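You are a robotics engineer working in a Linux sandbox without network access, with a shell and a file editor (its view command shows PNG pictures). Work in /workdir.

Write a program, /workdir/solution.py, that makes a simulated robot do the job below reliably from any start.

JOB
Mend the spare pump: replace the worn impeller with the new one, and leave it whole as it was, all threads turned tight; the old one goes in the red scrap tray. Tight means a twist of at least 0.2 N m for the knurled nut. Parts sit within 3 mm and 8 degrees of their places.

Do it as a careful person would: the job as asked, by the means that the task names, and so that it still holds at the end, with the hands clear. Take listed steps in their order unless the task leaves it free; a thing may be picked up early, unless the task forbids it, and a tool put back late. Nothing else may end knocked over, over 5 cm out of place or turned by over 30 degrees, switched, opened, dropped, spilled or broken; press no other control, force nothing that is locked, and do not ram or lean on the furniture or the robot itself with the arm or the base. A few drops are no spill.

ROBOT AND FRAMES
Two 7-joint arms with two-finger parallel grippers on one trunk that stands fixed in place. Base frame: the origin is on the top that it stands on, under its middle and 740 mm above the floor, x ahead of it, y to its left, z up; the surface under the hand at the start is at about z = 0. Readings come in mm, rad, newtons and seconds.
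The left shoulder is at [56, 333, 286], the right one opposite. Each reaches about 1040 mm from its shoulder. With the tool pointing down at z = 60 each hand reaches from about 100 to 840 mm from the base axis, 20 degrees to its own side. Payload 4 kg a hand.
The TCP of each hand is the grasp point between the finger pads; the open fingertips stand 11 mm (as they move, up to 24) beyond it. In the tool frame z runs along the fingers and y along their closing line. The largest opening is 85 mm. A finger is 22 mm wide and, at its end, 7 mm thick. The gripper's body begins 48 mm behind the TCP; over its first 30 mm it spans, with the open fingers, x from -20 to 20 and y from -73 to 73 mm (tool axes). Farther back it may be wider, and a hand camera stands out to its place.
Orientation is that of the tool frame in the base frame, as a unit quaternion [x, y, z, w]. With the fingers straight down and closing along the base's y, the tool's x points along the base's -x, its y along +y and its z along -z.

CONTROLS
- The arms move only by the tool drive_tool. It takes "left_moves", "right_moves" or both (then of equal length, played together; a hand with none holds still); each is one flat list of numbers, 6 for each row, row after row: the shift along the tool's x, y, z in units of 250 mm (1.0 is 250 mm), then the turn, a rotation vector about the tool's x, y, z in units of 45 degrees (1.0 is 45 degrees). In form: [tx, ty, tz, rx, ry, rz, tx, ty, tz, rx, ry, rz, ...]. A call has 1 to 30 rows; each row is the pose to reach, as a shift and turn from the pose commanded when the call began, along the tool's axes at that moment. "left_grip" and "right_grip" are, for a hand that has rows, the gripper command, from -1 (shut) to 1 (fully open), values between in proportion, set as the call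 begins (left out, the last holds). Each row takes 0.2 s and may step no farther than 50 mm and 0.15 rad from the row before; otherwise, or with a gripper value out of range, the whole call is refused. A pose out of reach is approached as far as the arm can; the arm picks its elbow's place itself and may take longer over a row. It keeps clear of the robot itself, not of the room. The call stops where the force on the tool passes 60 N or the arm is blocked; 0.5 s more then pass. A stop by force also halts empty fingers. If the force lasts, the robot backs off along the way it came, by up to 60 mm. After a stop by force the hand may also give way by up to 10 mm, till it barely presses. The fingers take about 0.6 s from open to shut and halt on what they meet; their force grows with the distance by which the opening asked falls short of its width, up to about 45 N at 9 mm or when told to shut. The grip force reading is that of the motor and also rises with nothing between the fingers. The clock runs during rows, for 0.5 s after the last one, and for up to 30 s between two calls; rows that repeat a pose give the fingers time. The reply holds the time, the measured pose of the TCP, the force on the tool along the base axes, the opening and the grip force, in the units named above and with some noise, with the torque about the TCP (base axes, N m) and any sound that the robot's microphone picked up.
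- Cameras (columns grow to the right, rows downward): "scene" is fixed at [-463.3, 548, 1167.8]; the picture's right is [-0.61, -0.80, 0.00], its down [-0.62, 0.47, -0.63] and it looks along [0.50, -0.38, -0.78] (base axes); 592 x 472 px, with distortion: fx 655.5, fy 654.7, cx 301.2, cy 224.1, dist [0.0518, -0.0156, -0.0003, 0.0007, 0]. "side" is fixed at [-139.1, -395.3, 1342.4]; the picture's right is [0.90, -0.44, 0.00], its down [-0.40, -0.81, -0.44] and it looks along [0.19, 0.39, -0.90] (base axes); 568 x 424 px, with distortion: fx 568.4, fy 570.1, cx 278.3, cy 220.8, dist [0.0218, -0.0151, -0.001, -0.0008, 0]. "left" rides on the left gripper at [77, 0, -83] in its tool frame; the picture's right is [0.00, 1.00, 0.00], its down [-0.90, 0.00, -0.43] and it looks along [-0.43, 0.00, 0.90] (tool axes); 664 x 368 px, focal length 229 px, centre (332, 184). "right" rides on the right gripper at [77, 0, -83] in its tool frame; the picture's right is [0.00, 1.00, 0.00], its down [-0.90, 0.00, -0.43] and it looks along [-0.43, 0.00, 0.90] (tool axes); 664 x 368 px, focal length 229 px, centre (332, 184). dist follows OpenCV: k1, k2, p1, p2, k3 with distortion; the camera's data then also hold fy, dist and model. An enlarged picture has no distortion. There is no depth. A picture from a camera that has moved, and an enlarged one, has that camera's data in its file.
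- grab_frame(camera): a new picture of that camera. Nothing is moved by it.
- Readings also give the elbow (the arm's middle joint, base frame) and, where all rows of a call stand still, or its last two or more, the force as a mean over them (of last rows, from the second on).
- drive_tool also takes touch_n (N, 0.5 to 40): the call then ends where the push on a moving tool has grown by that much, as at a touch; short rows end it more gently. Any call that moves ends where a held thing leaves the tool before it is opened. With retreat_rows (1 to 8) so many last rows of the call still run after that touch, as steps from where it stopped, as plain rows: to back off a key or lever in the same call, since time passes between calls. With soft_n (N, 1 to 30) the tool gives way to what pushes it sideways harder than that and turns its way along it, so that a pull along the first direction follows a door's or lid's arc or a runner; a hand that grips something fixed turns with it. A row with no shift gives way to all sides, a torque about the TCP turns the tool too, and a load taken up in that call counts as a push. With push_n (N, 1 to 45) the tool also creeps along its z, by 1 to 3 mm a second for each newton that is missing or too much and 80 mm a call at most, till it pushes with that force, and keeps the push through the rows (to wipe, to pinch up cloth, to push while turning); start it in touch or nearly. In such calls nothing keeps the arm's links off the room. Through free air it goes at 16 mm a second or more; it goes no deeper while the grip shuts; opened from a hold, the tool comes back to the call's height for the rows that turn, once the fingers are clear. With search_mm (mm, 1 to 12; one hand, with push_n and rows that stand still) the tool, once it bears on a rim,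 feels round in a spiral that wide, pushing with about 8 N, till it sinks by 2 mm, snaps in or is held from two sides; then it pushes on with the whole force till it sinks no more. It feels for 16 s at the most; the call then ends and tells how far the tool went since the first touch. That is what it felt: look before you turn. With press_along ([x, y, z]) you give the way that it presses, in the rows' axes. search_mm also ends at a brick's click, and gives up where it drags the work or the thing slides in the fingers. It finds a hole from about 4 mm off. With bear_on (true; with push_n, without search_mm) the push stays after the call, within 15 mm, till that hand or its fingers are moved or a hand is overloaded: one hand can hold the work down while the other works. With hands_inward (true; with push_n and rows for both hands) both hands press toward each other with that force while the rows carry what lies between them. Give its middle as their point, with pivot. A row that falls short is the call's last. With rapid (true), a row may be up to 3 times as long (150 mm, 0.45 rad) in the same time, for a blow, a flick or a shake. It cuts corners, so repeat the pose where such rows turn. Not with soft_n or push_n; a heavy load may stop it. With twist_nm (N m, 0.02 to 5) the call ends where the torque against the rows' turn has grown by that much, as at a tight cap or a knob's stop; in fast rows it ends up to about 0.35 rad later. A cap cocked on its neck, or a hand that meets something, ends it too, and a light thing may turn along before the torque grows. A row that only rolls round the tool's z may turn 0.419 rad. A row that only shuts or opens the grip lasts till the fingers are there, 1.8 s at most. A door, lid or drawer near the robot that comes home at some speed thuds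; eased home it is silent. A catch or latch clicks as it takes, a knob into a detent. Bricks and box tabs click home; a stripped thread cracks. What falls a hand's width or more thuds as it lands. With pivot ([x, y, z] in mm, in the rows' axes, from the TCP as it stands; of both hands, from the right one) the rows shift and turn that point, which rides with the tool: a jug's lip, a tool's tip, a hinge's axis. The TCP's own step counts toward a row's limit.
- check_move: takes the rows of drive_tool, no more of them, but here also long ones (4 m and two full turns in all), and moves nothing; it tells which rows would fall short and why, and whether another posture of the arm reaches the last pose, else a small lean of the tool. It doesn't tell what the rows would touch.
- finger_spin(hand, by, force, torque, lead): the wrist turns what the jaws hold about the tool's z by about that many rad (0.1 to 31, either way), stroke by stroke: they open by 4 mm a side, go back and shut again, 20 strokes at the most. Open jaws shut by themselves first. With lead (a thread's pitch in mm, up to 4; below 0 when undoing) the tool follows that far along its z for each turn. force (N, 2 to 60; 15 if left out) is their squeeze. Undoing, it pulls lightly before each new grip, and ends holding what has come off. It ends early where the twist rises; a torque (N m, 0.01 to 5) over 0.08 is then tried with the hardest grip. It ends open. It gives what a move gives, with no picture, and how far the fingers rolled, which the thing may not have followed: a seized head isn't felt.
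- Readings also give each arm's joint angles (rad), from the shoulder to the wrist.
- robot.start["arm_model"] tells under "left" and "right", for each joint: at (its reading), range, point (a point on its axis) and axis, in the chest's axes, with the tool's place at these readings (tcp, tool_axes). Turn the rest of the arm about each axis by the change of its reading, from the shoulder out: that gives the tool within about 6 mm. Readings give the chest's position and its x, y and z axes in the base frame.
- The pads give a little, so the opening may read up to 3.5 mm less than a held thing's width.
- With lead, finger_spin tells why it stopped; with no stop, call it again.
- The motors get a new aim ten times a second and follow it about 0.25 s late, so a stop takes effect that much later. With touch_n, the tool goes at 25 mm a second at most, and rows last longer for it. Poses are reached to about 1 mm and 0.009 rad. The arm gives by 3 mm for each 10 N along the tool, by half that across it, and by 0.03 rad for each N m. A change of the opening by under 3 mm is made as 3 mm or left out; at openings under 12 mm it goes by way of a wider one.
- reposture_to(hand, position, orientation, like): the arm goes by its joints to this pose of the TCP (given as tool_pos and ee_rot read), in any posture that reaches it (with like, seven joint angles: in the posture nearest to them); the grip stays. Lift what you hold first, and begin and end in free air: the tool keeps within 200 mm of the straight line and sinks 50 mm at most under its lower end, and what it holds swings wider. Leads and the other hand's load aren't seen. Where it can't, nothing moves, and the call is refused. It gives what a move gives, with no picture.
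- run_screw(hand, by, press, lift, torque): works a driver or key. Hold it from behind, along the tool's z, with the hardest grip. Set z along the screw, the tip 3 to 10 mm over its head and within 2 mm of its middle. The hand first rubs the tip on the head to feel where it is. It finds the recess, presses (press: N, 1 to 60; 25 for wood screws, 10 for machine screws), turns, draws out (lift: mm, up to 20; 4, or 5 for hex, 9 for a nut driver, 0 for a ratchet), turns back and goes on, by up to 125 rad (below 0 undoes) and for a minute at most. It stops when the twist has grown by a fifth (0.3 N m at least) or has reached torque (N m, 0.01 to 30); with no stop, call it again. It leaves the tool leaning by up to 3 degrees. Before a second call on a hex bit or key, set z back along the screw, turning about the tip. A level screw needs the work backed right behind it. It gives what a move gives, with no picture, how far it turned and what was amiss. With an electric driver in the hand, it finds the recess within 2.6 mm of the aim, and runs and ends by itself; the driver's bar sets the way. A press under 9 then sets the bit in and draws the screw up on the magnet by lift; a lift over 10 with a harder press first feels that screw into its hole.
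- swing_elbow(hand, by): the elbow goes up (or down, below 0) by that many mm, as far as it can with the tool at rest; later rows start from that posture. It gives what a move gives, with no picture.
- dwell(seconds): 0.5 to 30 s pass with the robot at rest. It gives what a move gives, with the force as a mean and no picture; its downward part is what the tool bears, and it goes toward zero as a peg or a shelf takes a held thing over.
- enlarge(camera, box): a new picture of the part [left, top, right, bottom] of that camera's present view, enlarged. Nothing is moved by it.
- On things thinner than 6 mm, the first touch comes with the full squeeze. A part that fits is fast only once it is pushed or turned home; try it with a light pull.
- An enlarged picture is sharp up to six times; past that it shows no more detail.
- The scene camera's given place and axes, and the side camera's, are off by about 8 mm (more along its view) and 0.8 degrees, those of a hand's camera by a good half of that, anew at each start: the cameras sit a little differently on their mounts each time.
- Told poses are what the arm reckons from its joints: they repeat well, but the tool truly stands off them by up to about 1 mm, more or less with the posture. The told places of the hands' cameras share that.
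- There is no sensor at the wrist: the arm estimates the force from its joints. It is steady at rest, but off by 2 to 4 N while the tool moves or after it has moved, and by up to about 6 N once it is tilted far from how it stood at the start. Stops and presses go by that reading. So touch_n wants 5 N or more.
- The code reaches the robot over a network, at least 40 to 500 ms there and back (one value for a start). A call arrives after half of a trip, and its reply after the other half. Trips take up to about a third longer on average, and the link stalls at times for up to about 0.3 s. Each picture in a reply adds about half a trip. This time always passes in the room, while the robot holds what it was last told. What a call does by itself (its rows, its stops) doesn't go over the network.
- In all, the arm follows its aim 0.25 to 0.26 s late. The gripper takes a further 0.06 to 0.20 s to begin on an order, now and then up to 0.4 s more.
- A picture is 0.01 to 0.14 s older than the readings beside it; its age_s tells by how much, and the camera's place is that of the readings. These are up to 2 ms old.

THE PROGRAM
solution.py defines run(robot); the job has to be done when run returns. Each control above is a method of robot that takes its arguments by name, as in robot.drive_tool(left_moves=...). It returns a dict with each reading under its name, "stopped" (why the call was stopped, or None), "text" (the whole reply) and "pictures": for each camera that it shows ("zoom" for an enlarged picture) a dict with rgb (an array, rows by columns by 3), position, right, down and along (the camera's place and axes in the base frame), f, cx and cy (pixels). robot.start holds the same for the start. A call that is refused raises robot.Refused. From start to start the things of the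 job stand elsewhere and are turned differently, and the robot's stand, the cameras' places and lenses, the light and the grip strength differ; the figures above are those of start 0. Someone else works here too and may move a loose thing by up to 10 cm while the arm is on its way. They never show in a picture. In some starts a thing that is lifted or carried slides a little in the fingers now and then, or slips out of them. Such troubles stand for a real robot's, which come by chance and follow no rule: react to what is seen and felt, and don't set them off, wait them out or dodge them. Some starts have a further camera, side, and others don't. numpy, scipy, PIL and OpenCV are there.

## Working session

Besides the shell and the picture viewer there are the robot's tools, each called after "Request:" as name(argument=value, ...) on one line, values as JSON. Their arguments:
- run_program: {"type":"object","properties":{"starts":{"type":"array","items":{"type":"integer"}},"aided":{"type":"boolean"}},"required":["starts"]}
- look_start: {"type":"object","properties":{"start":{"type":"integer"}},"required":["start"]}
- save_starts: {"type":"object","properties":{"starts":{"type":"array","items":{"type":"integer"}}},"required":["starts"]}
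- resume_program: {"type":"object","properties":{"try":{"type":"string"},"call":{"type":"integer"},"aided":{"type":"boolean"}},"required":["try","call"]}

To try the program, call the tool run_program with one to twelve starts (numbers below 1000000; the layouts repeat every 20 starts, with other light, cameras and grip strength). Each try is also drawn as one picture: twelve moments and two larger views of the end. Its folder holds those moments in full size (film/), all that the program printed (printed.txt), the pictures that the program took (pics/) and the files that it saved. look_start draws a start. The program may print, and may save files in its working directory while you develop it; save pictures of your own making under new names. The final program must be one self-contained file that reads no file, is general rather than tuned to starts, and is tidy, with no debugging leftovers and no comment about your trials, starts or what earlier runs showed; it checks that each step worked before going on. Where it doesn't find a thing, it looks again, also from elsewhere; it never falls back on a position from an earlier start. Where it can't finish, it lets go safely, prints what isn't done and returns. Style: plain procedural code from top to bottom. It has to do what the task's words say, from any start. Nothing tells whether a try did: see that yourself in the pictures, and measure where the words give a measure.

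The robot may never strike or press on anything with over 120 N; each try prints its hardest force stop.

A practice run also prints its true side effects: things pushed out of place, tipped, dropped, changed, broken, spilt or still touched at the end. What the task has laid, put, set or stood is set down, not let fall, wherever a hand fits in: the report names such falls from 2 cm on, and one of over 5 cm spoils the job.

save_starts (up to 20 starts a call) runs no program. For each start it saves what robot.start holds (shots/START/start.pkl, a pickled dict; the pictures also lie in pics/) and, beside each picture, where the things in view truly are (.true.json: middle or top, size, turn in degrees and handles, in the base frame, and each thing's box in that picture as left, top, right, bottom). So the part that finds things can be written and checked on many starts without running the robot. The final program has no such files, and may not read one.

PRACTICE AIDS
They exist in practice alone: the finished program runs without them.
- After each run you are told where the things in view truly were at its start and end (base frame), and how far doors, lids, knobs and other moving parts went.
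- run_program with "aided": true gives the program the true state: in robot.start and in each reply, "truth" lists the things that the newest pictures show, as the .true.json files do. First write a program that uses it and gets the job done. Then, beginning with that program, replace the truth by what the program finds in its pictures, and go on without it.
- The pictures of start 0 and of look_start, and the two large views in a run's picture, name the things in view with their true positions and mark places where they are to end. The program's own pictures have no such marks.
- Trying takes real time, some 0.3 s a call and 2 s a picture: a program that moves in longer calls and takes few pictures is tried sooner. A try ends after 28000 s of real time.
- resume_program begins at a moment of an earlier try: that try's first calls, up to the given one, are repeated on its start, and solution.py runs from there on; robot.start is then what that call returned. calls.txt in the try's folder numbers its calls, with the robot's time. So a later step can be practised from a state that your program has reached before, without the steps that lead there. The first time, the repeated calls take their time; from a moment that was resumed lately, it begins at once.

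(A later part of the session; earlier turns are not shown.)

```bash
cd /workdir; sed -n 1,520p dev/core.py
```

```text
"""Mend the spare pump: open it, swap the worn impeller for the new one, close it, tighten the nuts.

All things are found with the hand cameras, by fitting their edges to enlarged pictures.
Lengths are in mm and angles in rad. A pose is [x, y, z of the thing's underside, yaw].
"""
from contextlib import suppress
from functools import cache
from itertools import product
from operator import itemgetter
from types import SimpleNamespace as Record

import cv2
import numpy as np
from scipy.ndimage import binary_dilation, binary_opening, distance_transform_edt, label
from scipy.optimize import least_squares
from scipy.spatial.transform import Rotation

UPPER_ARM, FOREARM, WRIST_TO_TCP, SHOULDER_Z = 420.8, 314.3, 309.5, 285.8
FINGERTIP = 24.0        # how far the nearly shut fingers reach beyond the TCP
CARRY_Z = 138.0         # TCP height at which a held part clears the pump
HIGH_Z = 345.0          # TCP height at which it clears everything on the bench
LEANS = (0.0, -0.17, 0.17, -0.35, 0.35)
STUD_RADIUS, STUD_ANGLES = 54.0, np.radians([60, 180, 300])
PITCH = 1.0
THREAD = 6.0            # a nut's travel from the thread's start to its seat
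TIGHT = 0.25            # N m; the job asks for 0.2
TIP_LEAN = -0.2         # of the hand that grips a tipped part
LEAST_LEAN, MOST_LEAN = -0.65, 1.28     # at which the camera and the wrist still clear the bench
TRAY_FLOOR = 4.0
GOOD_FIT = 0.35         # edge agreement that confirms a thing at its expected place
SURE_FIT = 0.55         # and that tells it from other things anywhere
SIZE_BIAS = 1.4         # a held part's size makes it seem this much nearer than it is
NO_MATCH = (0.0, None, None)
FAR_LIMIT = 320.0       # beyond this, from the pump along its motor, the bench's back wall is near
CELL = 4.0              # of the bench map
# Colours: the least and the most lightness, redness and yellowness against the bench top.
GREY = (-1.2, -0.25, -0.38), (-0.4, -0.12, -0.2)
WHITE = (0.15, -0.25, -0.35), (0.8, -0.08, -0.12)
BROWN = (-1.2, -0.06, -0.14), (-0.5, 0.1, 0.05)
BRASS = (-1.3, -0.15, 0.2), (0.4, 0.3, 1.0)
FIRST_STATIONS = [(330, 220), (330, -220), (250, 0), (230, 380), (230, -380)]


class Trouble(Exception):
    """A step can't be done."""


class Barred(Trouble):
    """The hand has no room at a place."""


class Lost(Trouble):
    """A part has slipped out of the fingers or is not where it should be."""


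# ---------------------------------------------------------------- geometry

def wrap(angle, period=2 * np.pi):
    return (angle + period / 2) % period - period / 2


def spun(yaw):
    return Rotation.from_euler('z', yaw).as_matrix()


def heading(angle):
    return np.array([np.cos(angle), np.sin(angle)])


def apart(points, point):
    """Level distance."""
    return np.linalg.norm(np.asarray(points)[..., :2] - np.asarray(point)[:2], axis=-1)


def grid(centre, n, step, z):
    line = np.arange(-n, n + 1) * step
    x, y = np.meshgrid(line + centre[0], line + centre[1], indexing='ij')
    return np.dstack([x, y, np.full(x.shape, z)])


def placed(edges, pose):
    """Edge points are rows of a position and a level normal."""
    turn = spun(pose[3])
    return np.c_[edges[:, :3] @ turn.T + pose[:3], edges[:, 3:] @ turn.T]


def relative(points, pose):
    """Points in the axes of a pose."""
    return (np.asarray(points)[..., :2] - pose[:2]) @ spun(pose[3])[:2, :2]


def ring(radius, z, n, centre=(0, 0)):
    normal = heading(np.linspace(0, 2 * np.pi, n, endpoint=False)).T
    return np.c_[centre + radius * normal, np.full(n, z), normal, np.zeros(n)]


def square(half, z, n):
    side = np.array([[half, t * half, z, 1, 0, 0] for t in np.linspace(-0.75, 0.75, n)])
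    return np.vstack([placed(side, [0, 0, 0, k * np.pi / 2]) for k in range(4)])


def at_studs(radius, z, n):
    return np.vstack([ring(radius, z, n, STUD_RADIUS * heading(a)) for a in STUD_ANGLES])


def stud_pose(pump, k):
    return np.array([*(pump[:2] + STUD_RADIUS * heading(pump[3] + STUD_ANGLES[k])), NUT.seat, 0])


# Shapes. edges: the sharp ones, as seen from above; solid: its cylinders (radius, from, to), the
# widest first; period: the turn after which it looks the same (0 if round); marks: the radius of
# the edges that show its turn; step: of the search; hold: TCP height over its underside when
# gripped; seat and entry: its underside's height at home in the pump, and just clear of it;
# tilts: at which it may come to rest after a fall.
NUT = Record(edges=np.vstack([ring(13, 14.4, 44), ring(3.2, 15, 40)]),
             solid=[(12.7, 5.5, 15), (6.6, 0, 5.5)], bore=3.2, radius=13, height=15,
             tilt=0, tilts=(0, 0.73, np.pi / 2, np.pi),
             period=0, marks=0, step=0.4, hold=27, width=25.7, opening=38, seat=56, entry=71)
COVER = Record(edges=np.vstack([ring(46, 8, 60), ring(13.6, 36, 40), ring(17.6, 36, 20),
                                at_studs(11.5, 8, 16), at_studs(3.6, 8, 16)]),
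               solid=[(46, 0, 8), (17.6, 8, 36)], bore=13.6, radius=66, height=36,
               tilt=0, tilts=(0, 0.2, 0.4, 0.6, 0.8, 1.0),
               period=2 * np.pi / 3, marks=54, step=1.0, hold=38, width=34.8, opening=52, seat=48, entry=72)
PLATE = Record(edges=np.vstack([ring(34, 2, 60), ring(9.1, 18, 40), ring(12.7, 18, 16)]),
               solid=[(34, 0, 2), (12.7, 2, 18)], bore=9.1, radius=34, height=18,
               tilt=0, tilts=(0, 0.2, 0.4, 0.6, 1.4, 2.7, np.pi),
               period=0, marks=0, step=0.7, hold=29, width=25.6, opening=42, seat=44, entry=62)
IMPELLER = Record(edges=np.vstack([ring(27, 2, 44), ring(7.5, 25.5, 20), square(3.9, 26, 10)]),
                  solid=[(27, 0, 2), (7.8, 2, 26)], bore=4.4, radius=27, height=26,
                  tilt=0, tilts=(0, 0.2, 0.4, 0.6, 1.4, 1.85, 2.3, 2.45, np.pi),
                  period=np.pi / 2, marks=5, step=0.5, hold=37.5, width=15.8, opening=32, seat=32, entry=52)
PUMP = Record(edges=np.vstack([ring(46, 56, 30), ring(13.6, 84, 20), at_studs(12.7, 70.5, 20)]),
              radius=67, height=84, period=2 * np.pi / 3, marks=54, step=1.5,
              middle=(60, 0), half_size=(130, 68))
TRAY = Record(radius=96, middle=(0, 0), half_size=(75, 60))
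MAP = grid((400, 0), 210, CELL, 0.0)[80:340]


def tipped(shape, tilt):
    """The shape tipped toward its x, with the point to grip over its pose: its neck or, if that
    is underneath, its rim. Its edges depend on the view."""
    by_rim = shape is not NUT and tilt > 1
    grasp, width = (1, 2 * shape.radius) if by_rim else (shape.height - 6, shape.width)
    turn = Rotation.from_euler('y', tilt).as_matrix()
    ends = np.vstack([ring(r, z - grasp, 24)[:, :3] for r, *span in shape.solid for z in span]) @ turn.T
    lift = -ends[:, 2].min()
    changes = dict(edges=None, tilt=tilt, turn=turn, origin=[0, 0, lift] - grasp * turn[:, 2],
                   radius=apart(ends, (0, 0)).max(), height=np.ptp(ends[:, 2]), hold=max(lift, 8) + 17,
                   width=width, opening=shape.opening - shape.width + width, step=max(shape.step, 0.9),
                   period=0 if abs(np.sin(tilt)) < 0.01 else 2 * np.pi, marks=9)
    return Record(**{**vars(shape), **changes})


# ---------------------------------------------------------------- arm motion

def make_arm(robot, name):
    """p and R are the commanded pose of the TCP; mount corrects the camera's told place."""
    picture = robot.start['pictures'][name]
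    foot = np.array(robot.start['arm_model'][name]['point'][0][:2])
    arm = Record(robot=robot, name=name, reply=robot.start, foot=foot, side=np.sign(foot[1]),
                 yaw=0.0, lean=0.0, parked=False, load=None, offset=None,
                 mount=np.zeros(6), pump=None, wood=None)
    resync(arm)
    arm.lens = Record(at=(picture['position'] - arm.p) @ arm.R, axes=arm.R.T @ camera_axes(picture),
                      f=picture['f'], centre=np.array([picture['cx'], picture['cy']]),
                      size=np.array(picture['rgb'].shape[1::-1]))
    return arm


def reading(arm, key):
    return np.array(arm.reply[f'{arm.name}_{key}'], float)


def measured(arm):
    return reading(arm, 'tool_pos'), Rotation.from_quat(reading(arm, 'ee_rot')).as_matrix()


def measured_yaw(arm):
    across = measured(arm)[1][:, 1]
    return arm.yaw + wrap(np.arctan2(-across[0], across[1]) - arm.yaw)


def resync(arm):
    arm.p, arm.R = measured(arm)
    arm.yaw = measured_yaw(arm)


def tool_axes(yaw, lean=0.0):
    """Fingers down, the camera on the side of -heading(yaw), leaning about the closing line."""
    return spun(yaw) @ Rotation.from_euler('y', lean).as_matrix() @ np.diag([-1.0, 1.0, -1.0])


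def bearing(arm, p):
    return np.arctan2(p[1] - arm.foot[1], p[0] - arm.foot[0])


def easy_yaw(arm, p):
    """The yaw with the wrist in the middle of its range."""
    return bearing(arm, p) + np.pi


def reach_limits(z, lean=0.0):
    """Least and greatest distance of the TCP from the arm's foot."""
    up = z + WRIST_TO_TCP * np.cos(lean) - SHOULDER_Z
    return np.sqrt(np.maximum(np.array([252.0, 718.0]) ** 2 - up ** 2, 0)) + WRIST_TO_TCP * np.sin(lean)


def reaches(arm, points, z, lean=0.0):
    distance = apart(points, arm.foot)
    return (distance > max(reach_limits(z, lean)[0], 120)) & (distance < reach_limits(max(z, CARRY_Z), lean)[1])


def hop(arm, p, yaw, lean=0.0):
    """Go by the joints to a pose, with the elbow straight up. High up, where a roundabout way
    does no harm, a refused move is asked for again."""
    out = apart(p, arm.foot) - WRIST_TO_TCP * np.sin(lean)
    up = p[2] + WRIST_TO_TCP * np.cos(lean) - SHOULDER_Z
    elbow = np.arccos(np.clip((out ** 2 + up ** 2 - UPPER_ARM ** 2 - FOREARM ** 2) / (2 * UPPER_ARM * FOREARM), -1, 1))
    shoulder = np.arctan2(out, up) - np.arctan2(FOREARM * np.sin(elbow), UPPER_ARM + FOREARM * np.cos(elbow))
    like = [-arm.side * bearing(arm, p), shoulder, 0, elbow, 0, np.pi - shoulder - elbow - lean,
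            -arm.side * wrap(yaw - easy_yaw(arm, p))]
    p, R = np.array(p[:3], float), tool_axes(yaw, lean)
    for _ in range(4 if min(p[2], arm.p[2]) > HIGH_Z - 5 else 1):
        with suppress(arm.robot.Refused):
            arm.reply = arm.robot.reposture_to(hand=arm.name, position=p.tolist(), like=np.array(like).tolist(),
                                               orientation=Rotation.from_matrix(R).as_quat().tolist())
            break
    else:
        raise Barred(f'the {arm.name} arm has no way to go')
    arm.p, arm.R, arm.yaw, arm.lean, arm.parked = p, R, yaw, lean, False
    if arm.reply['stopped']:
        resync(arm)
        check_load(arm)
        raise Trouble(f'the {arm.name} arm was stopped: {arm.reply["stopped"]}')


def in_reach(arm, p, z):
    """The point nearest to p at this height that the upright hand can go to."""
    least, most = reach_limits(z)
    distance = np.clip(apart(p, arm.foot), max(least + 5, 180), most)
    return np.array([*(arm.foot + distance * heading(bearing(arm, p))), z])


def way_points(arm, start, end, n):
    """The (position, yaw) pairs that divide the straight way between two such pairs into n parts."""
    turns = np.linspace(*[wrap(yaw - easy_yaw(arm, p)) for p, yaw in (start, end)], n + 1)
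    points = [in_reach(arm, p, p[2]) for p in np.linspace(start[0], end[0], n + 1)]
    return [(p, easy_yaw(arm, p) + turn) for p, turn in zip(points, turns)][1:-1]


def glide(arm, p, yaw, lean):
    """Go to a pose in short hops, since a long one would swing out in an arc."""
    hops = int(abs(bearing(arm, p) - bearing(arm, arm.p)) / 0.6) + 1
    for stop in way_points(arm, (arm.p, arm.yaw), (p, yaw), hops) + [(p, yaw)]:
        hop(arm, *stop, lean)


def rows(shift, turn, n):
    return (np.arange(1, n + 1)[:, None] / n * np.r_[shift / 250, turn / (np.pi / 4)]).ravel().tolist()


def can_move(arm, shift, turn=0.0):
    """Whether a shift (base axes) and a turn of the yaw are in reach."""
    moves = rows(np.array(shift) @ arm.R, np.array([0, 0, -turn]), 5)
    return 'every row is in reach' in arm.robot.check_move(**{f'{arm.name}_moves': moves})['text']


def drive(arm, shift, turn, n, **options):
    """Shift and turn in the tool's axes, in n rows. False if the move ended early."""
    arm.reply = arm.robot.drive_tool(**{f'{arm.name}_moves': rows(shift, turn, n)}, **options)
    arm.p, arm.R = arm.p + arm.R @ shift, arm.R @ Rotation.from_rotvec(turn).as_matrix()
    done = not arm.reply['stopped'] and not any('out of reach' in key for key in arm.reply)
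    if not done or 'push_n' in options or np.linalg.norm(measured(arm)[0] - arm.p) > 3:
        resync(arm)
    check_load(arm)
    return done


def go(arm, p, yaw=None, step=45.0, **options):
    """Move along a straight line."""
    arm.yaw = arm.yaw if yaw is None else arm.yaw + wrap(yaw - arm.yaw)
    shift = (np.array(p[:3]) - arm.p) @ arm.R
    turn = Rotation.from_matrix(arm.R.T @ tool_axes(arm.yaw, arm.lean)).as_rotvec()
    n = max(min(np.linalg.norm(shift) / step, 29), np.linalg.norm(turn) / 0.14)
    return drive(arm, shift, turn, int(n) + 1, **options)


def go_to_height(arm, z, **options):
    return go(arm, [*arm.p[:2], z], **options)


def settle(arm, p, within=0.4):
    """Move till the measured position is p, or something is touched."""
    for _ in range(4):
        miss = measured(arm)[0] - p[:3]
        if np.hypot(*miss[:2]) < within and abs(miss[2]) < 1.2:
            return
        arm.p = measured(arm)[0]
        if not go(arm, p, touch_n=10):
            return


def roll(arm, yaw, rise=0.0, **options):
    """Turn the upright tool to this yaw; returns how far it went."""
    start, turn = arm.yaw, yaw - arm.yaw
    arm.yaw += turn / 2
    if drive(arm, np.array([0, 0, -rise]), np.array([0, 0, -turn]), int(abs(turn) / 0.4) + 1, **options):
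        arm.yaw = yaw
    return arm.yaw - start


def set_fingers(arm, width):
    arm.load = None
    drive(arm, np.zeros(3), np.zeros(3), 1, **{f'{arm.name}_grip': min(width / 42.5 - 1, 1.0)})


def holds(arm, part):
    """A tipped part may have been gripped askew, at any width."""
    width = reading(arm, 'grip_width')
    return width > 5 if part.shape.tilt else abs(width - part.shape.width) < 3


def check_load(arm):
    part = arm.load
    if part and (not holds(arm, part) or 'left the' in (arm.reply['stopped'] or '')):
        arm.load = None
        part.pose = load_pose(arm) * [1, 1, 0, 1]
        raise Lost(f'the {part.name} slipped out of the fingers')


# ---------------------------------------------------------------- pictures

def camera_axes(picture):
    return np.array([picture['right'], picture['down'], picture['along']], float).T


def mounted(view, mount):
    at, axes = view.told
    view.at, view.axes = at + axes @ mount[:3], axes @ Rotation.from_rotvec(mount[3:]).as_matrix()
    return view


def project(view, points):
    local = (points - view.at) @ view.axes
    return view.centre + view.f * local[..., :2] / np.maximum(local[..., 2:], 1.0)


def on_level(view, pixel, z):
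    ray = view.axes @ np.r_[(pixel - view.centre) / view.f, 1]
    return view.at + ray * (z - view.at[2]) / ray[2]


def sample(view, image, points):
    pixels = (project(view, points) - 0.5).astype(np.float32)
    return cv2.remap(image, pixels[..., 0], pixels[..., 1], cv2.INTER_LINEAR, borderMode=cv2.BORDER_REPLICATE)


def pixel_size(view, point):
    return np.linalg.norm(point[:3] - view.at) / view.f


def look(arm, pose=None, radius=0.0, height=0.0):
    """A picture of the hand's camera, enlarged to an upright cylinder at the pose."""
    p, R = measured(arm)
    lens, half, middle = arm.lens, arm.lens.size / 2, arm.lens.size / 2
    if pose is not None:
        camera = mounted(Record(told=(p + R @ lens.at, R @ lens.axes), f=lens.f, centre=lens.centre), arm.mount)
        outline = placed(np.vstack([ring(radius, 0, 24), ring(radius, height, 24)]), pose)
        pixels = project(camera, outline[:, :3]).clip(0, lens.size)
        half = half * np.clip((np.ptp(pixels, axis=0) / lens.size).max(), 1 / 6, 1)
        middle = np.clip((pixels.min(0) + pixels.max(0)) / 2, half, lens.size - half)
    box = np.r_[middle - half, middle + half].round().astype(int).tolist()
    picture = arm.robot.enlarge(camera=arm.name, box=box)['pictures']['zoom']
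    return make_view(picture, arm.mount, (p, R), reading(arm, 'grip_width'))


def make_view(picture, mount, tool, opening):
    view = Record(rgb=picture['rgb'], f=picture['f'], centre=np.array([picture['cx'], picture['cy']]),
                  told=(np.array(picture['position'], float), camera_axes(picture)), tool=tool, opening=opening)
    view.tone = cv2.GaussianBlur(np.sqrt(view.rgb.astype(np.float32) + 6), (0, 0), 0.9)
    return mounted(view, mount)


def visible(view, points):
    """Which points are in the picture and not behind a finger."""
    pixels = project(view, points)
    seen = ((pixels > 2) & (pixels < np.array(view.rgb.shape[1::-1]) - 2)).all(-1)
    p, R = view.tool
    eye, ray = (view.at - p) @ R, (points - view.at) @ R
    for x in (11, 0, -11):
        at = eye + ray * np.clip((eye[0] - x) / np.maximum(-ray[..., :1], 1e-3), 0, 1)
        back, out = FINGERTIP + 1 - at[..., 2], np.abs(at[..., 1]) - view.opening / 2
        seen &= ~((np.abs(at[..., 0]) < 12) & (back > 0) & (out > -1) & (out < 9 + 0.6 * back))
    return seen


def outline(view, shape, pose):
    """The shape's edges. Of a tipped one, those rims and flanks of its solid that the view shows."""
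    if shape.edges is not None:
        return shape.edges
    eye = ((view.at - pose[:3]) @ spun(pose[3]) - shape.origin) @ shape.turn
    top = max(high for _, _, high in shape.solid)
    circles = [(r, z) for r, *span in shape.solid for z in span] + [(shape.bore, 0), (shape.bore, top)]
    rims = np.vstack([ring(r, z, int(np.clip(4 * r, 30, 70))) for r, z in circles])
    aside = heading(np.arctan2(eye[1], eye[0]) + np.pi / 2)
    flanks = [[*(side * r * aside), z] for r, low, high in shape.solid for side in (-1, 1)
              for z in np.arange(low + 1, high, 1.5)]
    points = np.vstack([rims[:, :3], flanks])
    tangents = np.vstack([np.cross([0, 0, 1], rims[:, 3:]), np.tile([0, 0, 1], (len(flanks), 1))])
    rays = (eye - points) / np.linalg.norm(eye)
    probes = points + np.geomspace(0.7, 40, 14)[:, None, None] * rays
    hidden = np.any([(apart(probes, (0, 0)) < r - 0.1) & (probes[..., 2] > low + 0.1) & (probes[..., 2] < high - 0.1)
                     for r, low, high in shape.solid], axis=(0, 1))
    normals = np.cross(tangents, rays) @ shape.turn.T * [1, 1, 0]
    size = np.linalg.norm(normals, axis=1, keepdims=True)
    return np.c_[points @ shape.turn.T + shape.origin, normals / (size + 1e-9)][~hidden & (size[:, 0] > 0.35)]


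def edge_field(view, points, step):
    """Edges on a level grid: complex numbers up to size 1, at twice the angle of the normal."""
    blur = 0.6 * step / pixel_size(view, points.mean((0, 1)))
    top = sample(view, cv2.GaussianBlur(view.tone, (0, 0), blur), points)
    slope = (cv2.Scharr(top, -1, 0, 1) + 1j * cv2.Scharr(top, -1, 1, 0)) / 32
    field = (slope * slope).mean(2)
    return (field / (np.abs(field) + 0.015) * visible(view, points)).astype(np.complex64)


def search(views, shapes, guess, reach, turn=np.pi, heights=(0,), count=1):
    """Where, within reach and turn of the guess and at these heights over it, the edges of the
    shapes match best. Gives (shape, pose) pairs, the likeliest first, and the step of the search."""
    step = max(shapes[0].step, pixel_size(views[0], guess), reach / 150)
    n, margin = int(reach / step) + 1, int(max(shape.radius for shape in shapes) / step) + 2

    @cache
    def field(k, layer):
        return edge_field(views[k], grid(guess, n + margin, step, guess[2] + layer * step), step)

    matches = []
    for shape, height in product(shapes, heights):
        span = min(turn, shape.period / 2)
        yaws = guess[3] + np.linspace(-span, span, 2 * int(np.ceil(span * shape.marks / step / 1.3)) + 1)
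        scores = np.zeros((len(yaws), 2 * n + 1, 2 * n + 1), np.float32)
        for (score, yaw), (k, view) in product(zip(scores, yaws), enumerate(views)):
            edges = placed(outline(view, shape, [*guess[:3], yaw]), [0, 0, height, yaw])
            cells = np.round(edges[:, :3] / step).astype(int) + [margin, margin, 0]
            normals = ((edges[:, 3] - 1j * edges[:, 4]) ** 2 / len(edges)).astype(np.complex64)
            for (i, j, layer), normal in zip(cells, normals):
                score += (field(k, layer)[i:i + 2 * n + 1, j:j + 2 * n + 1] * normal).real
        best, places = scores.max(0), grid(guess, n, step, guess[2] + height)
        for _ in range(count):
            i, j = np.unravel_index(best.argmax(), best.shape)
            matches.append((best[i, j], shape, np.array([*places[i, j], yaws[scores[:, i, j].argmax()]])))
            best[apart(places, places[i, j]) < shape.radius] = -np.inf
    return [match[1:] for match in sorted(matches, key=lambda match: -match[0])], step


def refine(view, shape, start, step, free_height=False):
    """Pull the pose onto the nearest edges."""
    pose, pixel, model = start, pixel_size(view, start), outline(view, shape, start)
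    stiffness = np.array([0.01, 0.01, 0.05 if free_height else 100, 0.1 if shape.period else 1000])
    for window in (1.5 * step + 2 * pixel, step + 2 * pixel, 0.3 + 1.5 * pixel, 0.2 + 1.5 * pixel):
        seen = visible(view, placed(model, pose)[:, :3])
        if seen.mean() < 0.3:
            break
        edges = placed(model[seen], pose)
        offsets = np.linspace(-1.5, 1.5, 41)
        normals = edges[:, None, 3:]
        probes = edges[:, None, :3] + window * offsets[:, None] * normals
        slope = np.linalg.norm(sample(view, view.tone, probes + 0.7 * pixel * normals)
                               - sample(view, view.tone, probes - 0.7 * pixel * normals), axis=2)
        peaks = np.pad(slope[:, 1:-1] * (slope[:, 1:-1] >= np.maximum(slope[:, :-2], slope[:, 2:])), ((0, 0), (1, 1)))
        chosen = np.arange(len(edges)), (np.sqrt(peaks) * np.exp(-offsets ** 2 / 2)).argmax(1)
        weight = peaks[chosen] / (peaks[chosen] + 0.2)
        rays = (probes[chosen] - view.at) / (probes[chosen][:, 2:] - view.at[2])

        def gaps(trial):
            moved = placed(model[seen], trial)
            return ((view.at + rays * (moved[:, 2:3] - view.at[2]) - moved[:, :3]) * moved[:, 3:]).sum(1)

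        pose = least_squares(lambda trial: np.r_[gaps(trial) * weight, (trial - start) * stiffness],
                             pose, loss='cauchy', f_scale=window / 4).x
    return pose


def agreement(view, shape, pose, strict=False):
    """How well the picture's edges run along the shape's: 1 at best, about 0 by chance.
    If strict, edges that run close beside the shape's count against it."""
    edges = placed(outline(view, shape, pose), pose)
    seen = visible(view, edges[:, :3])
    if seen.mean() < 0.3:
        return 0.0
    step = max(shape.step, pixel_size(view, pose))
    tone = cv2.GaussianBlur(view.tone, (0, 0), 0.6 * step / pixel_size(view, pose))
    at, normal = edges[seen, None, :3], step * edges[seen, None, 3:]

    def contrast(points, way):
        return ((sample(view, tone, points + way) - sample(view, tone, points - way)) ** 2).mean((1, 2))

    across, rival = contrast(at, normal), contrast(at, np.cross(normal, [0, 0, 1]))
    if strict:
        rival = rival / 2 + (contrast(at + 2.3 * normal, normal) + contrast(at - 2.3 * normal, normal)) / 4 + 0.015
    return ((across - rival) / (across + rival + 0.016)).mean()


def fit(view, shape, guess, reach, turn=np.pi, free_height=False):
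    matches, step = search([view], [shape], guess, reach, turn)
    pose = refine(view, shape, matches[0][1], step, free_height)
    return pose, agreement(view, shape, pose)


def tint(rgb, wood):
    """Lightness, redness and yellowness against the bench top."""
    ratio = np.log((rgb + 8.0) / (wood + 8.0))
    return ratio.mean(-1), ratio[..., 0] - ratio[..., 1], ratio[..., 1] - ratio[..., 2]


def wood_colour(view):
    """The commonest colour under the camera."""
    points = grid(view.tool[0], 50, 5.0, 0.0)
    rgb = sample(view, cv2.blur(view.rgb, (3, 3)), points)[visible(view, points)][::7].astype(float)
```

```bash
cd /workdir; sed -n 520,1000p dev/core.py
```

```text
    rgb = sample(view, cv2.blur(view.rgb, (3, 3)), points)[visible(view, points)][::7].astype(float)
    hues = np.c_[tint(rgb, np.zeros(3))[1:]]
    alike = np.linalg.norm(hues[:, None] - hues, axis=2) < 0.07
    return np.median(rgb[alike[alike.sum(1).argmax()]], axis=0)


def tints_at(arm, view, points):
    return np.dstack(tint(sample(view, cv2.blur(view.rgb, (3, 3)), points), arm.wood))


def odd_colour(arm, view, part, shape, pose):
    """From 0, where a match has the part's colour, to 1."""
    radius, low, high = shape.solid[0]
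    circle = ring(0.7 * radius, (low + high) / 2, 24)[:, :3] @ shape.turn.T + shape.origin
    points = circle @ spun(pose[3]).T + pose[:3]
    colour = np.median(tints_at(arm, view, points[None]), axis=(0, 1))
    return min(np.linalg.norm((colour - colour.clip(*part.colour)) / [0.3, 0.06, 0.1]), 1)


def see_tray(arm, view, centre, reach):
    """The pose of the oblong that best covers what is red; dark things may hide a part of it."""
    points = grid(centre, int((reach + TRAY.radius) / CELL), CELL, 18.0)
    light, red, yellow = tint(sample(view, view.rgb, points), arm.wood)
    votes = np.where((red > 0.2) & (red > yellow), 1.0, -1.0 * (light > -0.6)) * visible(view, points)
    best, pose = 0.4, None
    for yaw in np.arange(0, np.pi, 0.1):
        gap = outside(grid((0, 0), 30, CELL, 0.0), TRAY, np.array([0, 0, 0, yaw]))
        scores = [cv2.filter2D(image, -1, mask / mask.sum(), borderType=cv2.BORDER_CONSTANT)
                  for image, mask in ((votes, gap < 0), (votes.clip(0), (gap > 4) & (gap < 24)))]
        score = scores[0] - scores[1]
        if score.max() > best:
            best, pose = score.max(), np.array([*points[np.unravel_index(score.argmax(), score.shape)][:2], 0, yaw])
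    return pose


def measure(arm, shape, guess, reach=6.0, turn=0.25, free_height=False):
    """The shape's pose from a close picture of the guessed place, or None if it isn't there."""
    view = look(arm, guess, shape.radius + reach, shape.height)
    pose, score = fit(view, shape, guess, reach, turn, free_height)
    return pose if score > GOOD_FIT else None


# ---------------------------------------------------------------- the bench

def outside(points, shape, pose):
    """Level distance from a thing's outline, below zero within it."""
    if shape is not PUMP and shape is not TRAY:
        return apart(points, pose) - shape.radius
    beyond = np.abs(relative(points, pose) - shape.middle) - shape.half_size
    return np.linalg.norm(beyond.clip(0), axis=-1) + beyond.max(-1).clip(None, 0)


def room(job, points, but=(), kept=False):
    """Distance from the known things, and perhaps from the places kept for them."""
    gaps = [outside(points, thing.shape, pose) for thing in job.things if not any(thing is other for other in but)
            for pose in (thing.pose, thing.place if kept else None) if pose is not None]
    return np.min(gaps + [np.full(points.shape[:-1], 1000.0)], axis=0)


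def near_wall(job, points):
    return job.pump.pose is not None and relative(points, job.pump.pose)[..., 0] > FAR_LIMIT


def robot_room(job, points):
    """Distance from the arms' feet and the post between them."""
    return np.min([apart(points, foot) for foot in [(0, 0)] + [arm.foot for arm in job.arms]], axis=0) - 55


def update_map(job, arm, view):
    """Note where the bench top is bare; right under the hand the new picture alone counts."""
    top = sample(view, cv2.GaussianBlur(view.rgb.astype(np.float32), (0, 0), 0.8), MAP)
    light, red, yellow = tint(top, arm.wood)
    slope = np.sqrt(sum(cv2.Scharr(np.log(top + 8), -1, i, 1 - i) ** 2 for i in (0, 1)).mean(2)) / 32
    marked = (np.hypot(red / 0.14, yellow / 0.25) > 1) | (slope > 0.08) | (light < -1.2)
    marked = binary_opening(binary_dilation(marked, iterations=1), np.ones((4, 4)))
    seen = visible(view, MAP) & (apart(MAP, view.at) < 600)
    job.bare[seen & (apart(MAP, view.tool[0]) < 150)] = False
    job.checked |= apart(MAP, view.tool[0]) < 80
    job.bare |= seen & ~binary_dilation(marked, iterations=2)
    update_clearance(job)


def update_clearance(job):
    """Whatever is neither bare nor a known thing nor the robot's own ground may be tall."""
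    job.bare |= room(job, MAP) < 35
    tall = binary_opening(~job.bare & (MAP[..., 0] > 130), np.ones((4, 4)))
    job.clearance = distance_transform_edt(~tall) * CELL


def clearance(job, points):
    cells = np.round((np.asarray(points)[..., :2] - MAP[0, 0, :2]) / CELL).astype(int)
    cells = cells.clip(0, np.array(job.clearance.shape) - 1)
    return job.clearance[cells[..., 0], cells[..., 1]]


def hand_room(job, p, yaw):
    """How far the gripper and its camera stay from tall things."""
    return min(clearance(job, p) - 75, clearance(job, p[:2] - 77 * heading(yaw)) - 35)


def direct_way(job, arm, goal):
    """The stops on a way to a (position, yaw) that passes all tall things by, or None.
    To keep a held part low, the way may have a bend."""
    def clear(*leg):
        return all(hand_room(job, p, yaw) >= least for p, yaw in way_points(arm, *leg, 30) if p[2] < HIGH_Z - 20)

    start, middle = (arm.p, arm.yaw), (arm.p + goal[0]) / 2
    least = max(min([5] + [hand_room(job, *end) - 8 for end in (start, goal) if end[0][2] < HIGH_Z - 20]), -30)
    if clear(start, goal):
        return [goal]
    bends = [in_reach(arm, p, middle[2]) for p in grid(middle, 5, 35, 0).reshape(-1, 3) if arm.load]
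    for p, turn in product(sorted(bends, key=lambda p: apart(p, arm.p) + apart(p, goal[0])), (0, 1.3, -1.3, 2.2, -2.2)):
        bend = (p, easy_yaw(arm, p) + turn)
        if robot_room(job, p) > 100 and hand_room(job, *bend) >= 5 and clear(start, bend) and clear(bend, goal):
            return [bend, goal]
    return None


def travel(job, arm, p, yaw=None, lean=0.0):
    """Go to a pose at carrying height or above, past or over whatever is in the way."""
    goal = np.array(p), easy_yaw(arm, p) if yaw is None else yaw
    if near_wall(job, p):
        raise Barred('the place is too near the wall')
    for other in job.arms:
        if other is not arm and not other.parked:
            park(other)
    if arm.p[2] < CARRY_Z - 5:
        go_to_height(arm, CARRY_Z)
    stops = direct_way(job, arm, goal)
    if stops is None:
        go_high(arm)
        stops = [(in_reach(arm, p, HIGH_Z), goal[1]), goal] if p[2] < HIGH_Z - 5 else [goal]
    for stop in stops:
        glide(arm, *stop, lean)


def go_high(arm):
    """Rise above everything; where the robot itself is in the way, a little nearer to the arm's foot."""
    if arm.p[2] >= HIGH_Z - 5:
        return
    for share in (1.0, 0.9, 0.8):
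        p = arm.foot + share * (arm.p[:2] - arm.foot)
        with suppress(Barred):
            return hop(arm, in_reach(arm, p, HIGH_Z), arm.yaw, arm.lean)
    raise Barred(f'the {arm.name} hand cannot rise')


def park(arm):
    """Put the hand high up at its own side."""
    if arm.p[2] < CARRY_Z - 5:
        go_to_height(arm, CARRY_Z)
    go_high(arm)
    for angle in (bearing(arm, arm.p), arm.side * np.pi / 3):
        hop(arm, [*(arm.foot + 210 * heading(angle)), 470], angle + np.pi)
    arm.parked = True


def overview(job, arm, p, yaw=None):
    """Look down on a place from high up."""
    travel(job, arm, in_reach(arm, p, HIGH_Z), yaw)
    view = look(arm)
    if arm.wood is None:
        arm.wood = wood_colour(view)
    update_map(job, arm, view)
    return view


def recognise(job, arm, thing, view, centre, reach):
    """Try the likeliest places in a wide picture, each with a close one."""
    shape = thing.shape
    if thing is job.tray:
        pose = see_tray(arm, view, centre, reach)
        thing.pose = thing.pose if pose is None else pose
        return pose is not None
    yaw = 0.0 if thing.pose is None else thing.pose[3]
    matches = search([view], [shape], np.array([*centre[:2], 0, yaw]), reach, count=12)[0]
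    guesses = [guess for _, guess in matches
               if room(job, guess, but=[thing, job.tray]) > 0 and not near_wall(job, guess)]
    for guess in guesses[:3]:
        close = look(arm, guess, shape.radius + 20, shape.height)
        pose, score = fit(close, shape, guess, 20, free_height=arm.pump is None)
        if score < SURE_FIT or abs(pose[2]) > 25:
            continue
        if thing is job.pump or odd_colour(arm, close, thing, tipped(shape, 0), pose) < 0.5:
            thing.pose = np.array([*pose[:2], 0, pose[3]])
            if thing is job.pump:
                face_motor(arm, view, thing.pose)
            update_clearance(job)
            return True
    return False


def face_motor(arm, view, pose):
    """Of the pump's three alike-looking turns, take the one that has the blue motor ahead."""
    yaws = pose[3] + PUMP.period * np.arange(3)
    pose[3] = min(yaws, key=lambda yaw: tints_at(arm, view, grid(pose[:2] + 125 * heading(yaw), 8, 2.5, 55)).sum())


def stations(job, thing):
    """Places to look at: a thing's last place, then all over the bench, the nearest first."""
    if job.pump.pose is None:
        return FIRST_STATIONS
    places = [job.pump.pose[:2] + (spun(job.pump.pose[3]) @ [x, y, 0])[:2]
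              for x in (100, -120, 300) for y in (240, -240, 0, 480, -480)]
    if thing.pose is None:
        return places
    return [thing.pose[:2].copy()] + sorted(places, key=lambda place: apart(place, thing.pose))


def find(job, thing):
    """Look for the pump, the tray or the new impeller from above."""
    for turn, p in product((0.0, 2.0), stations(job, thing)):
        arm = min(job.arms, key=lambda a: abs(apart(p, a.foot) - 400) + 150 * a.parked)
        try:
            view = overview(job, arm, p, easy_yaw(arm, p) + turn)
        except Barred:
            continue
        if recognise(job, arm, thing, look(arm, [*p, 0, 0], 170), p, 150) or recognise(job, arm, thing, view, p, 350):
            return
    raise Trouble(f'the {thing.name} is nowhere to be seen')


def is_taken(job, part, shape, pose):
    """Whether a match lies within the pump's casing, or its middle in or under another part.
    It may lie on a wide one."""
    if apart(pose, job.pump.pose) < 25 and pose[2] < shape.seat - 5:
        return True
    return any(radius > shape.bore and apart(pose, other.pose) < radius + 3
               and low - 25 < pose[2] + shape.height / 2 - other.pose[2] < high + (4 if radius > 20 else 15)
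               for other in job.parts if other is not part for radius, low, high in other.shape.solid)


def views_round(job, guess, radius, height, z):
    """Pictures of a place from three sides, with the TCP at the height z. Gives the arm and them."""
    arm = min(job.arms, key=lambda a: abs(apart(guess, a.foot) - 400) + 150 * a.parked + 1000 * (a.pump is None))
    views = []
    for yaw in easy_yaw(arm, guess) + np.array([0, 2.1, -2.1, 1.05, -1.05]):
        p = in_reach(arm, guess[:2] - 50 * heading(yaw), z)
        if len(views) < 3 and (z == HIGH_Z or hand_room(job, p, yaw) > -10):
            with suppress(Barred):
                (overview if z == HIGH_Z else travel)(job, arm, p, yaw)
                views.append(look(arm, guess, radius, height))
    return arm, views


def best_match(job, part, guess, reach, heights, z):
    """The score, attitude and pose that fit the part best round a guess, as seen from three sides."""
    def likeness(match, strict=False):
        oddness = np.median([odd_colour(arm, view, part, *match) for view in views])
        return np.mean([agreement(view, *match, strict) for view in views]) - 0.4 * oddness

    arm, views = views_round(job, guess, 1.15 * reach + part.kind.radius, max(heights) + part.kind.height, z)
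    if not views:
        return NO_MATCH
    shapes = [tipped(part.kind, tilt) for tilt in part.kind.tilts]
    matches, step = search(views, shapes, guess, reach, heights=heights, count=8)
    matches = sorted([match for match in matches if not is_taken(job, part, *match)], key=likeness)[-12:]
    fits = [(shape, np.mean([refine(view, shape, pose, step) for view in views], axis=0)) for shape, pose in matches]
    if not fits:
        return NO_MATCH
    best = max(fits, key=lambda match: likeness(match, strict=True))
    return likeness(best), *best


def inspect(job, part, p, reach, heights):
    """The best match round a place, from high up; if it is any good and the hand has room there,
    from close by, where its attitude shows."""
    far = best_match(job, part, np.array([*p[:2], 0, part.pose[3]]), reach, heights, HIGH_Z)
    if far[0] < 0.2:
        return NO_MATCH
    guess, patches = far[2], label(job.clearance == 0)[0]
    small = np.bincount(patches.ravel())[patches] * CELL ** 2 < 160 ** 2
    job.bare |= small & (apart(MAP, guess) < 200)  # the part itself and other low things
    job.bare |= (apart(MAP, guess) < part.kind.radius + 25) & (far[0] > SURE_FIT)
    update_clearance(job)
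    heights = [height for height in range(-4, 5, 2) if guess[2] + height > -1]
    near = best_match(job, part, np.array([*guess[:3], part.pose[3]]), 10, heights, CARRY_Z + guess[2] / 2)
    return far if near is NO_MATCH and far[0] > SURE_FIT else near


def locate(job, part):
    """Find a part that has fallen or was moved, however it lies, on the bench or on the pump."""
    places = [(p, 125, [0]) for p in stations(job, part)]
    near = apart(part.pose, job.pump.pose) < 200
    places.insert(1 if near else 5, (job.pump.pose, 75, np.arange(4, 73, 4)))
    best = NO_MATCH
    for count, place in enumerate(places):
        best = max(best, inspect(job, part, *place), key=itemgetter(0))
        if best[0] > (SURE_FIT if near and not count else GOOD_FIT + 0.1):
            break
    if best[0] < GOOD_FIT:
        raise Trouble(f'the {part.name} is nowhere to be seen')
    if apart(best[2], part.pose) > 15:
        part.misses = []
    part.shape, part.pose = best[1] if best[1].tilt else part.kind, best[2]
    job.checked[:] = False
    update_clearance(job)


def free_place(job, part, grips, allowed=True):
    """A place on the bench for the part, in reach of all these grips and, unless a held part
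    blocks the view, seen from right above to be bare."""
    shape, pump = part.shape, job.pump.pose
    usable = (apart(MAP, pump) < 600) & (robot_room(job, MAP) > 100) & (MAP[..., 0] > 140) & ~near_wall(job, MAP)
    usable &= allowed
    for arm, lean in grips:
        usable &= reaches(arm, MAP, shape.hold - 15, lean) & (apart(MAP, arm.foot) < 650)
    for _ in range(10):
        gap = room(job, MAP, but=[part], kept=True) - max(shape.radius, 30)
        way = np.min([clearance(job, pump[:3] + share * (MAP - pump[:3])) for share in np.linspace(0.2, 1, 9)], axis=0)
        cost = (apart(MAP, pump) + 3 * np.maximum(120 - job.clearance, 0) + 3 * np.maximum(95 - way, 0)
                + 6 * np.maximum(40 - gap, 0) + sum(np.maximum(300 - apart(MAP, arm.foot), 0) for arm, _ in grips))
        cost[~usable | (gap < 12) | (job.clearance < max(shape.radius + 15, 65))] = np.inf
        best = np.unravel_index(cost.argmin(), cost.shape)
        if np.isinf(cost[best]):
            break
        if job.checked[best] or any(arm.load for arm in job.arms):
            return np.array([*MAP[best], 0])
        try:
            overview(job, grips[0][0], MAP[best])
            job.checked[best] = True
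        except Barred:
            usable &= apart(MAP, MAP[best]) > 40
    raise Barred(f'there is no free place for the {part.name}')


# ---------------------------------------------------------------- finding the work

def survey(job):
    """Park both arms, then find the pump, the tray and the new impeller."""
    for arm in job.arms * 2:
        if not arm.parked:
            set_fingers(arm, 85)
            go(arm, [360, arm.side * np.clip(arm.side * arm.p[1], 150, 450), 400])
            with suppress(Barred):
                park(arm)
    wanted = [job.pump, job.tray, job.new]
    for arm, station in zip(job.arms, FIRST_STATIONS):
        with suppress(Barred):
            view = overview(job, arm, station, np.pi)
            for thing in wanted:
                if thing.pose is None:
                    recognise(job, arm, thing, view, station, 350)
    for thing in wanted:
        if thing.pose is None:
            find(job, thing)


def calibrate(job, arm):
    """Find how the hand's camera sits, and the pump by this arm's reckoning, from the three nuts
    as seen at several turns and heights of the hand."""
    prior = np.array([4, 4, 8, 0.008, 0.008, 0.008]) / 0.15
    state, sights = np.r_[np.zeros(6), job.pump.pose], []

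    def misfit(trial):
        gaps = [on_level(mounted(view, trial[:6]), pixel, NUT.seat + NUT.height)[:2] - stud_pose(trial[6:], k)[:2]
                for view, k, pixel in sights]
        return np.r_[np.ravel(gaps), trial[:6] / prior, trial[8]]

    overview(job, arm, job.pump.pose)
    for stud, z, turn in ((None, 210, 0), (None, 210, 2.1), (None, 210, -2.1), (None, 125, -2.1), (None, 125, 2.1),
                          (0, 125, 0), (1, 125, 0), (2, 125, 0)):
        over = state[6:] if stud is None else stud_pose(state[6:], stud)
        if not reaches(arm, over, z):
            continue
        try:
            hop(arm, [*over[:2], z], easy_yaw(arm, over) + turn)
        except Barred:
            continue
        view = look(arm, np.array([*state[6:8], NUT.seat, 0]), 72 if sights else 95, NUT.height)
        for k in range(3):
            pose, score = fit(view, NUT, stud_pose(state[6:], k), 25 if len(sights) < 6 else 10)
            if score > GOOD_FIT:
                sights.append((view, k, project(view, pose[:3] + [0, 0, NUT.height])))
        state = least_squares(misfit, state, loss='soft_l1', f_scale=0.3, x_scale='jac').x
        arm.mount = state[:6]
    if len(sights) >= 7 and np.percentile(np.abs(misfit(state)), 75) < 0.6:
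        arm.pump = state[6:]
    else:
        arm.mount = np.zeros(6)


def locate_work(job):
    survey(job)
    for arm in job.arms[::-1]:
        with suppress(Barred):
            calibrate(job, arm)
    ready = [arm for arm in job.arms if arm.pump is not None]
    if not ready:
        raise Trouble('the pump could not be measured')
    job.pump.pose = ready[0].pump.copy()
    for part in job.nuts + [job.cover, job.plate, job.worn]:
        part.pose = home(job.pump.pose, part)
    find(job, job.tray)
    for part in [job.cover, job.plate] + job.nuts:
        part.place = free_place(job, part, grips_at(job, part.shape, part.pose, upright=True)[:1])


def home(pump, part):
    """The part's pose in the pump."""
    if part.shape is NUT:
        return stud_pose(pump, part.stud)
    return np.array([*pump[:2], part.shape.seat, pump[3]])


def in_pump(part):
    return part.pose[2] > part.shape.seat - 10


def on_stud(job, part):
    return part.shape is NUT and in_pump(part) and apart(part.pose, home(job.pump.pose, part)) < 7


# ---------------------------------------------------------------- handling parts

def grips_at(job, shape, pose, upright=False):
    """The (arm, lean) pairs that can hold a part at this pose, the handiest first."""
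    arms = sorted(job.arms, key=lambda arm: abs(apart(pose, arm.foot) - 400) + 300 * arm.parked)
    return [(arm, lean) for lean in LEANS[:1 if upright else None] for arm in arms
            if reaches(arm, pose, pose[2] + shape.hold, lean) and (arm.pump is not None or not upright)]


def grip_point(shape, pose, yaw, lean):
    """Where the TCP goes, so that the ends of the pads take the part. Wide open fingers are shorter."""
    lift = shape.hold - 19 + 11 * abs(np.sin(lean))
    return pose[:3] + [0, 0, lift] - (19 if shape.width < 40 else 8) * tool_axes(yaw, lean)[:, 2]


def carry_height(shape, pose):
    return max(CARRY_Z, pose[2] + shape.hold + 45)


def crowding(job, arm, part, pose, yaw):
    """The cost of going down at this yaw: little room for fingers or camera, or a miss there before."""
    across = np.outer([-1, 1], [*heading(yaw + np.pi / 2), 0])
    fingers = pose[:3] + np.vstack([across * (part.shape.opening / 2 + out) for out in (8, 30)])
    camera = pose[:3] - [*(85 * heading(yaw)), 0]
    cost = np.maximum(70 - min(clearance(job, camera), robot_room(job, camera)), 0)
    cost += np.maximum(40 - np.minimum(clearance(job, fingers), robot_room(job, fingers)), 0).sum()
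    if pose[2] < 25:
        cost += np.maximum(20 - room(job, fingers, but=[part, job.tray]), 0).sum()
    if part.shape is not NUT and not arm.load:  # so that it can go back turned as it was
        cost += 100 * (abs(wrap(yaw - pose[3] + job.pump.pose[3] - easy_yaw(arm, job.pump.pose))) > 2.4)
    return cost + 1000 * sum(abs(wrap(yaw - missed, np.pi)) < 0.5 for missed in part.misses)


def handy_yaws(job, arm, part, pose, lean):
    """The yaws at which to grip a part or set it down, the best first."""
    best, turns, weight = easy_yaw(arm, pose), np.arange(-6, 7) * 0.45, 8
    if part.shape.tilt and part.shape.period:
        best, turns, weight = pose[3] + np.pi * (lean < 0), np.arange(-2, 3) * 0.65, 250
    elif lean and not part.shape.tilt:
        turns = [0]
    elif part.shape is COVER and not arm.load:
        turns = wrap(pose[3] + STUD_ANGLES - best)  # the camera then sees two of its three ears
    turns = sorted(turns, key=lambda turn: crowding(job, arm, part, pose, best + turn) + weight * abs(turn))
    return best + np.array(turns)


def hover(job, arm, part, pose, lean=0.0, yaws=None):
    """Go to carrying height over a pose, at the first of the yaws that is in reach."""
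    for yaw in handy_yaws(job, arm, part, pose, lean) if yaws is None else yaws:
        if abs(wrap(yaw - easy_yaw(arm, pose))) > 2.9:
            continue
        p = grip_point(part.shape, pose, yaw, lean)
        with suppress(Barred):
            travel(job, arm, [*p[:2], carry_height(part.shape, pose)], yaw, lean)
            if can_move(arm, p - arm.p):
                return True
    return False


def grip(job, arm, part, lean, yaws=None):
    """Look at the part, go down, shut the fingers on it and, unless it is a nut on its stud,
    lift it a little. False if it was not where it should be or doesn't come free."""
    shape = part.shape
    if not hover(job, arm, part, part.pose, lean, yaws):
        raise Barred(f'the {arm.name} hand has no way to the {part.name}')
    set_fingers(arm, shape.opening)
    pose = measure(arm, shape, part.pose, 20, 0.4 if shape.tilt else np.pi)
    part.misses.append(arm.yaw)
```

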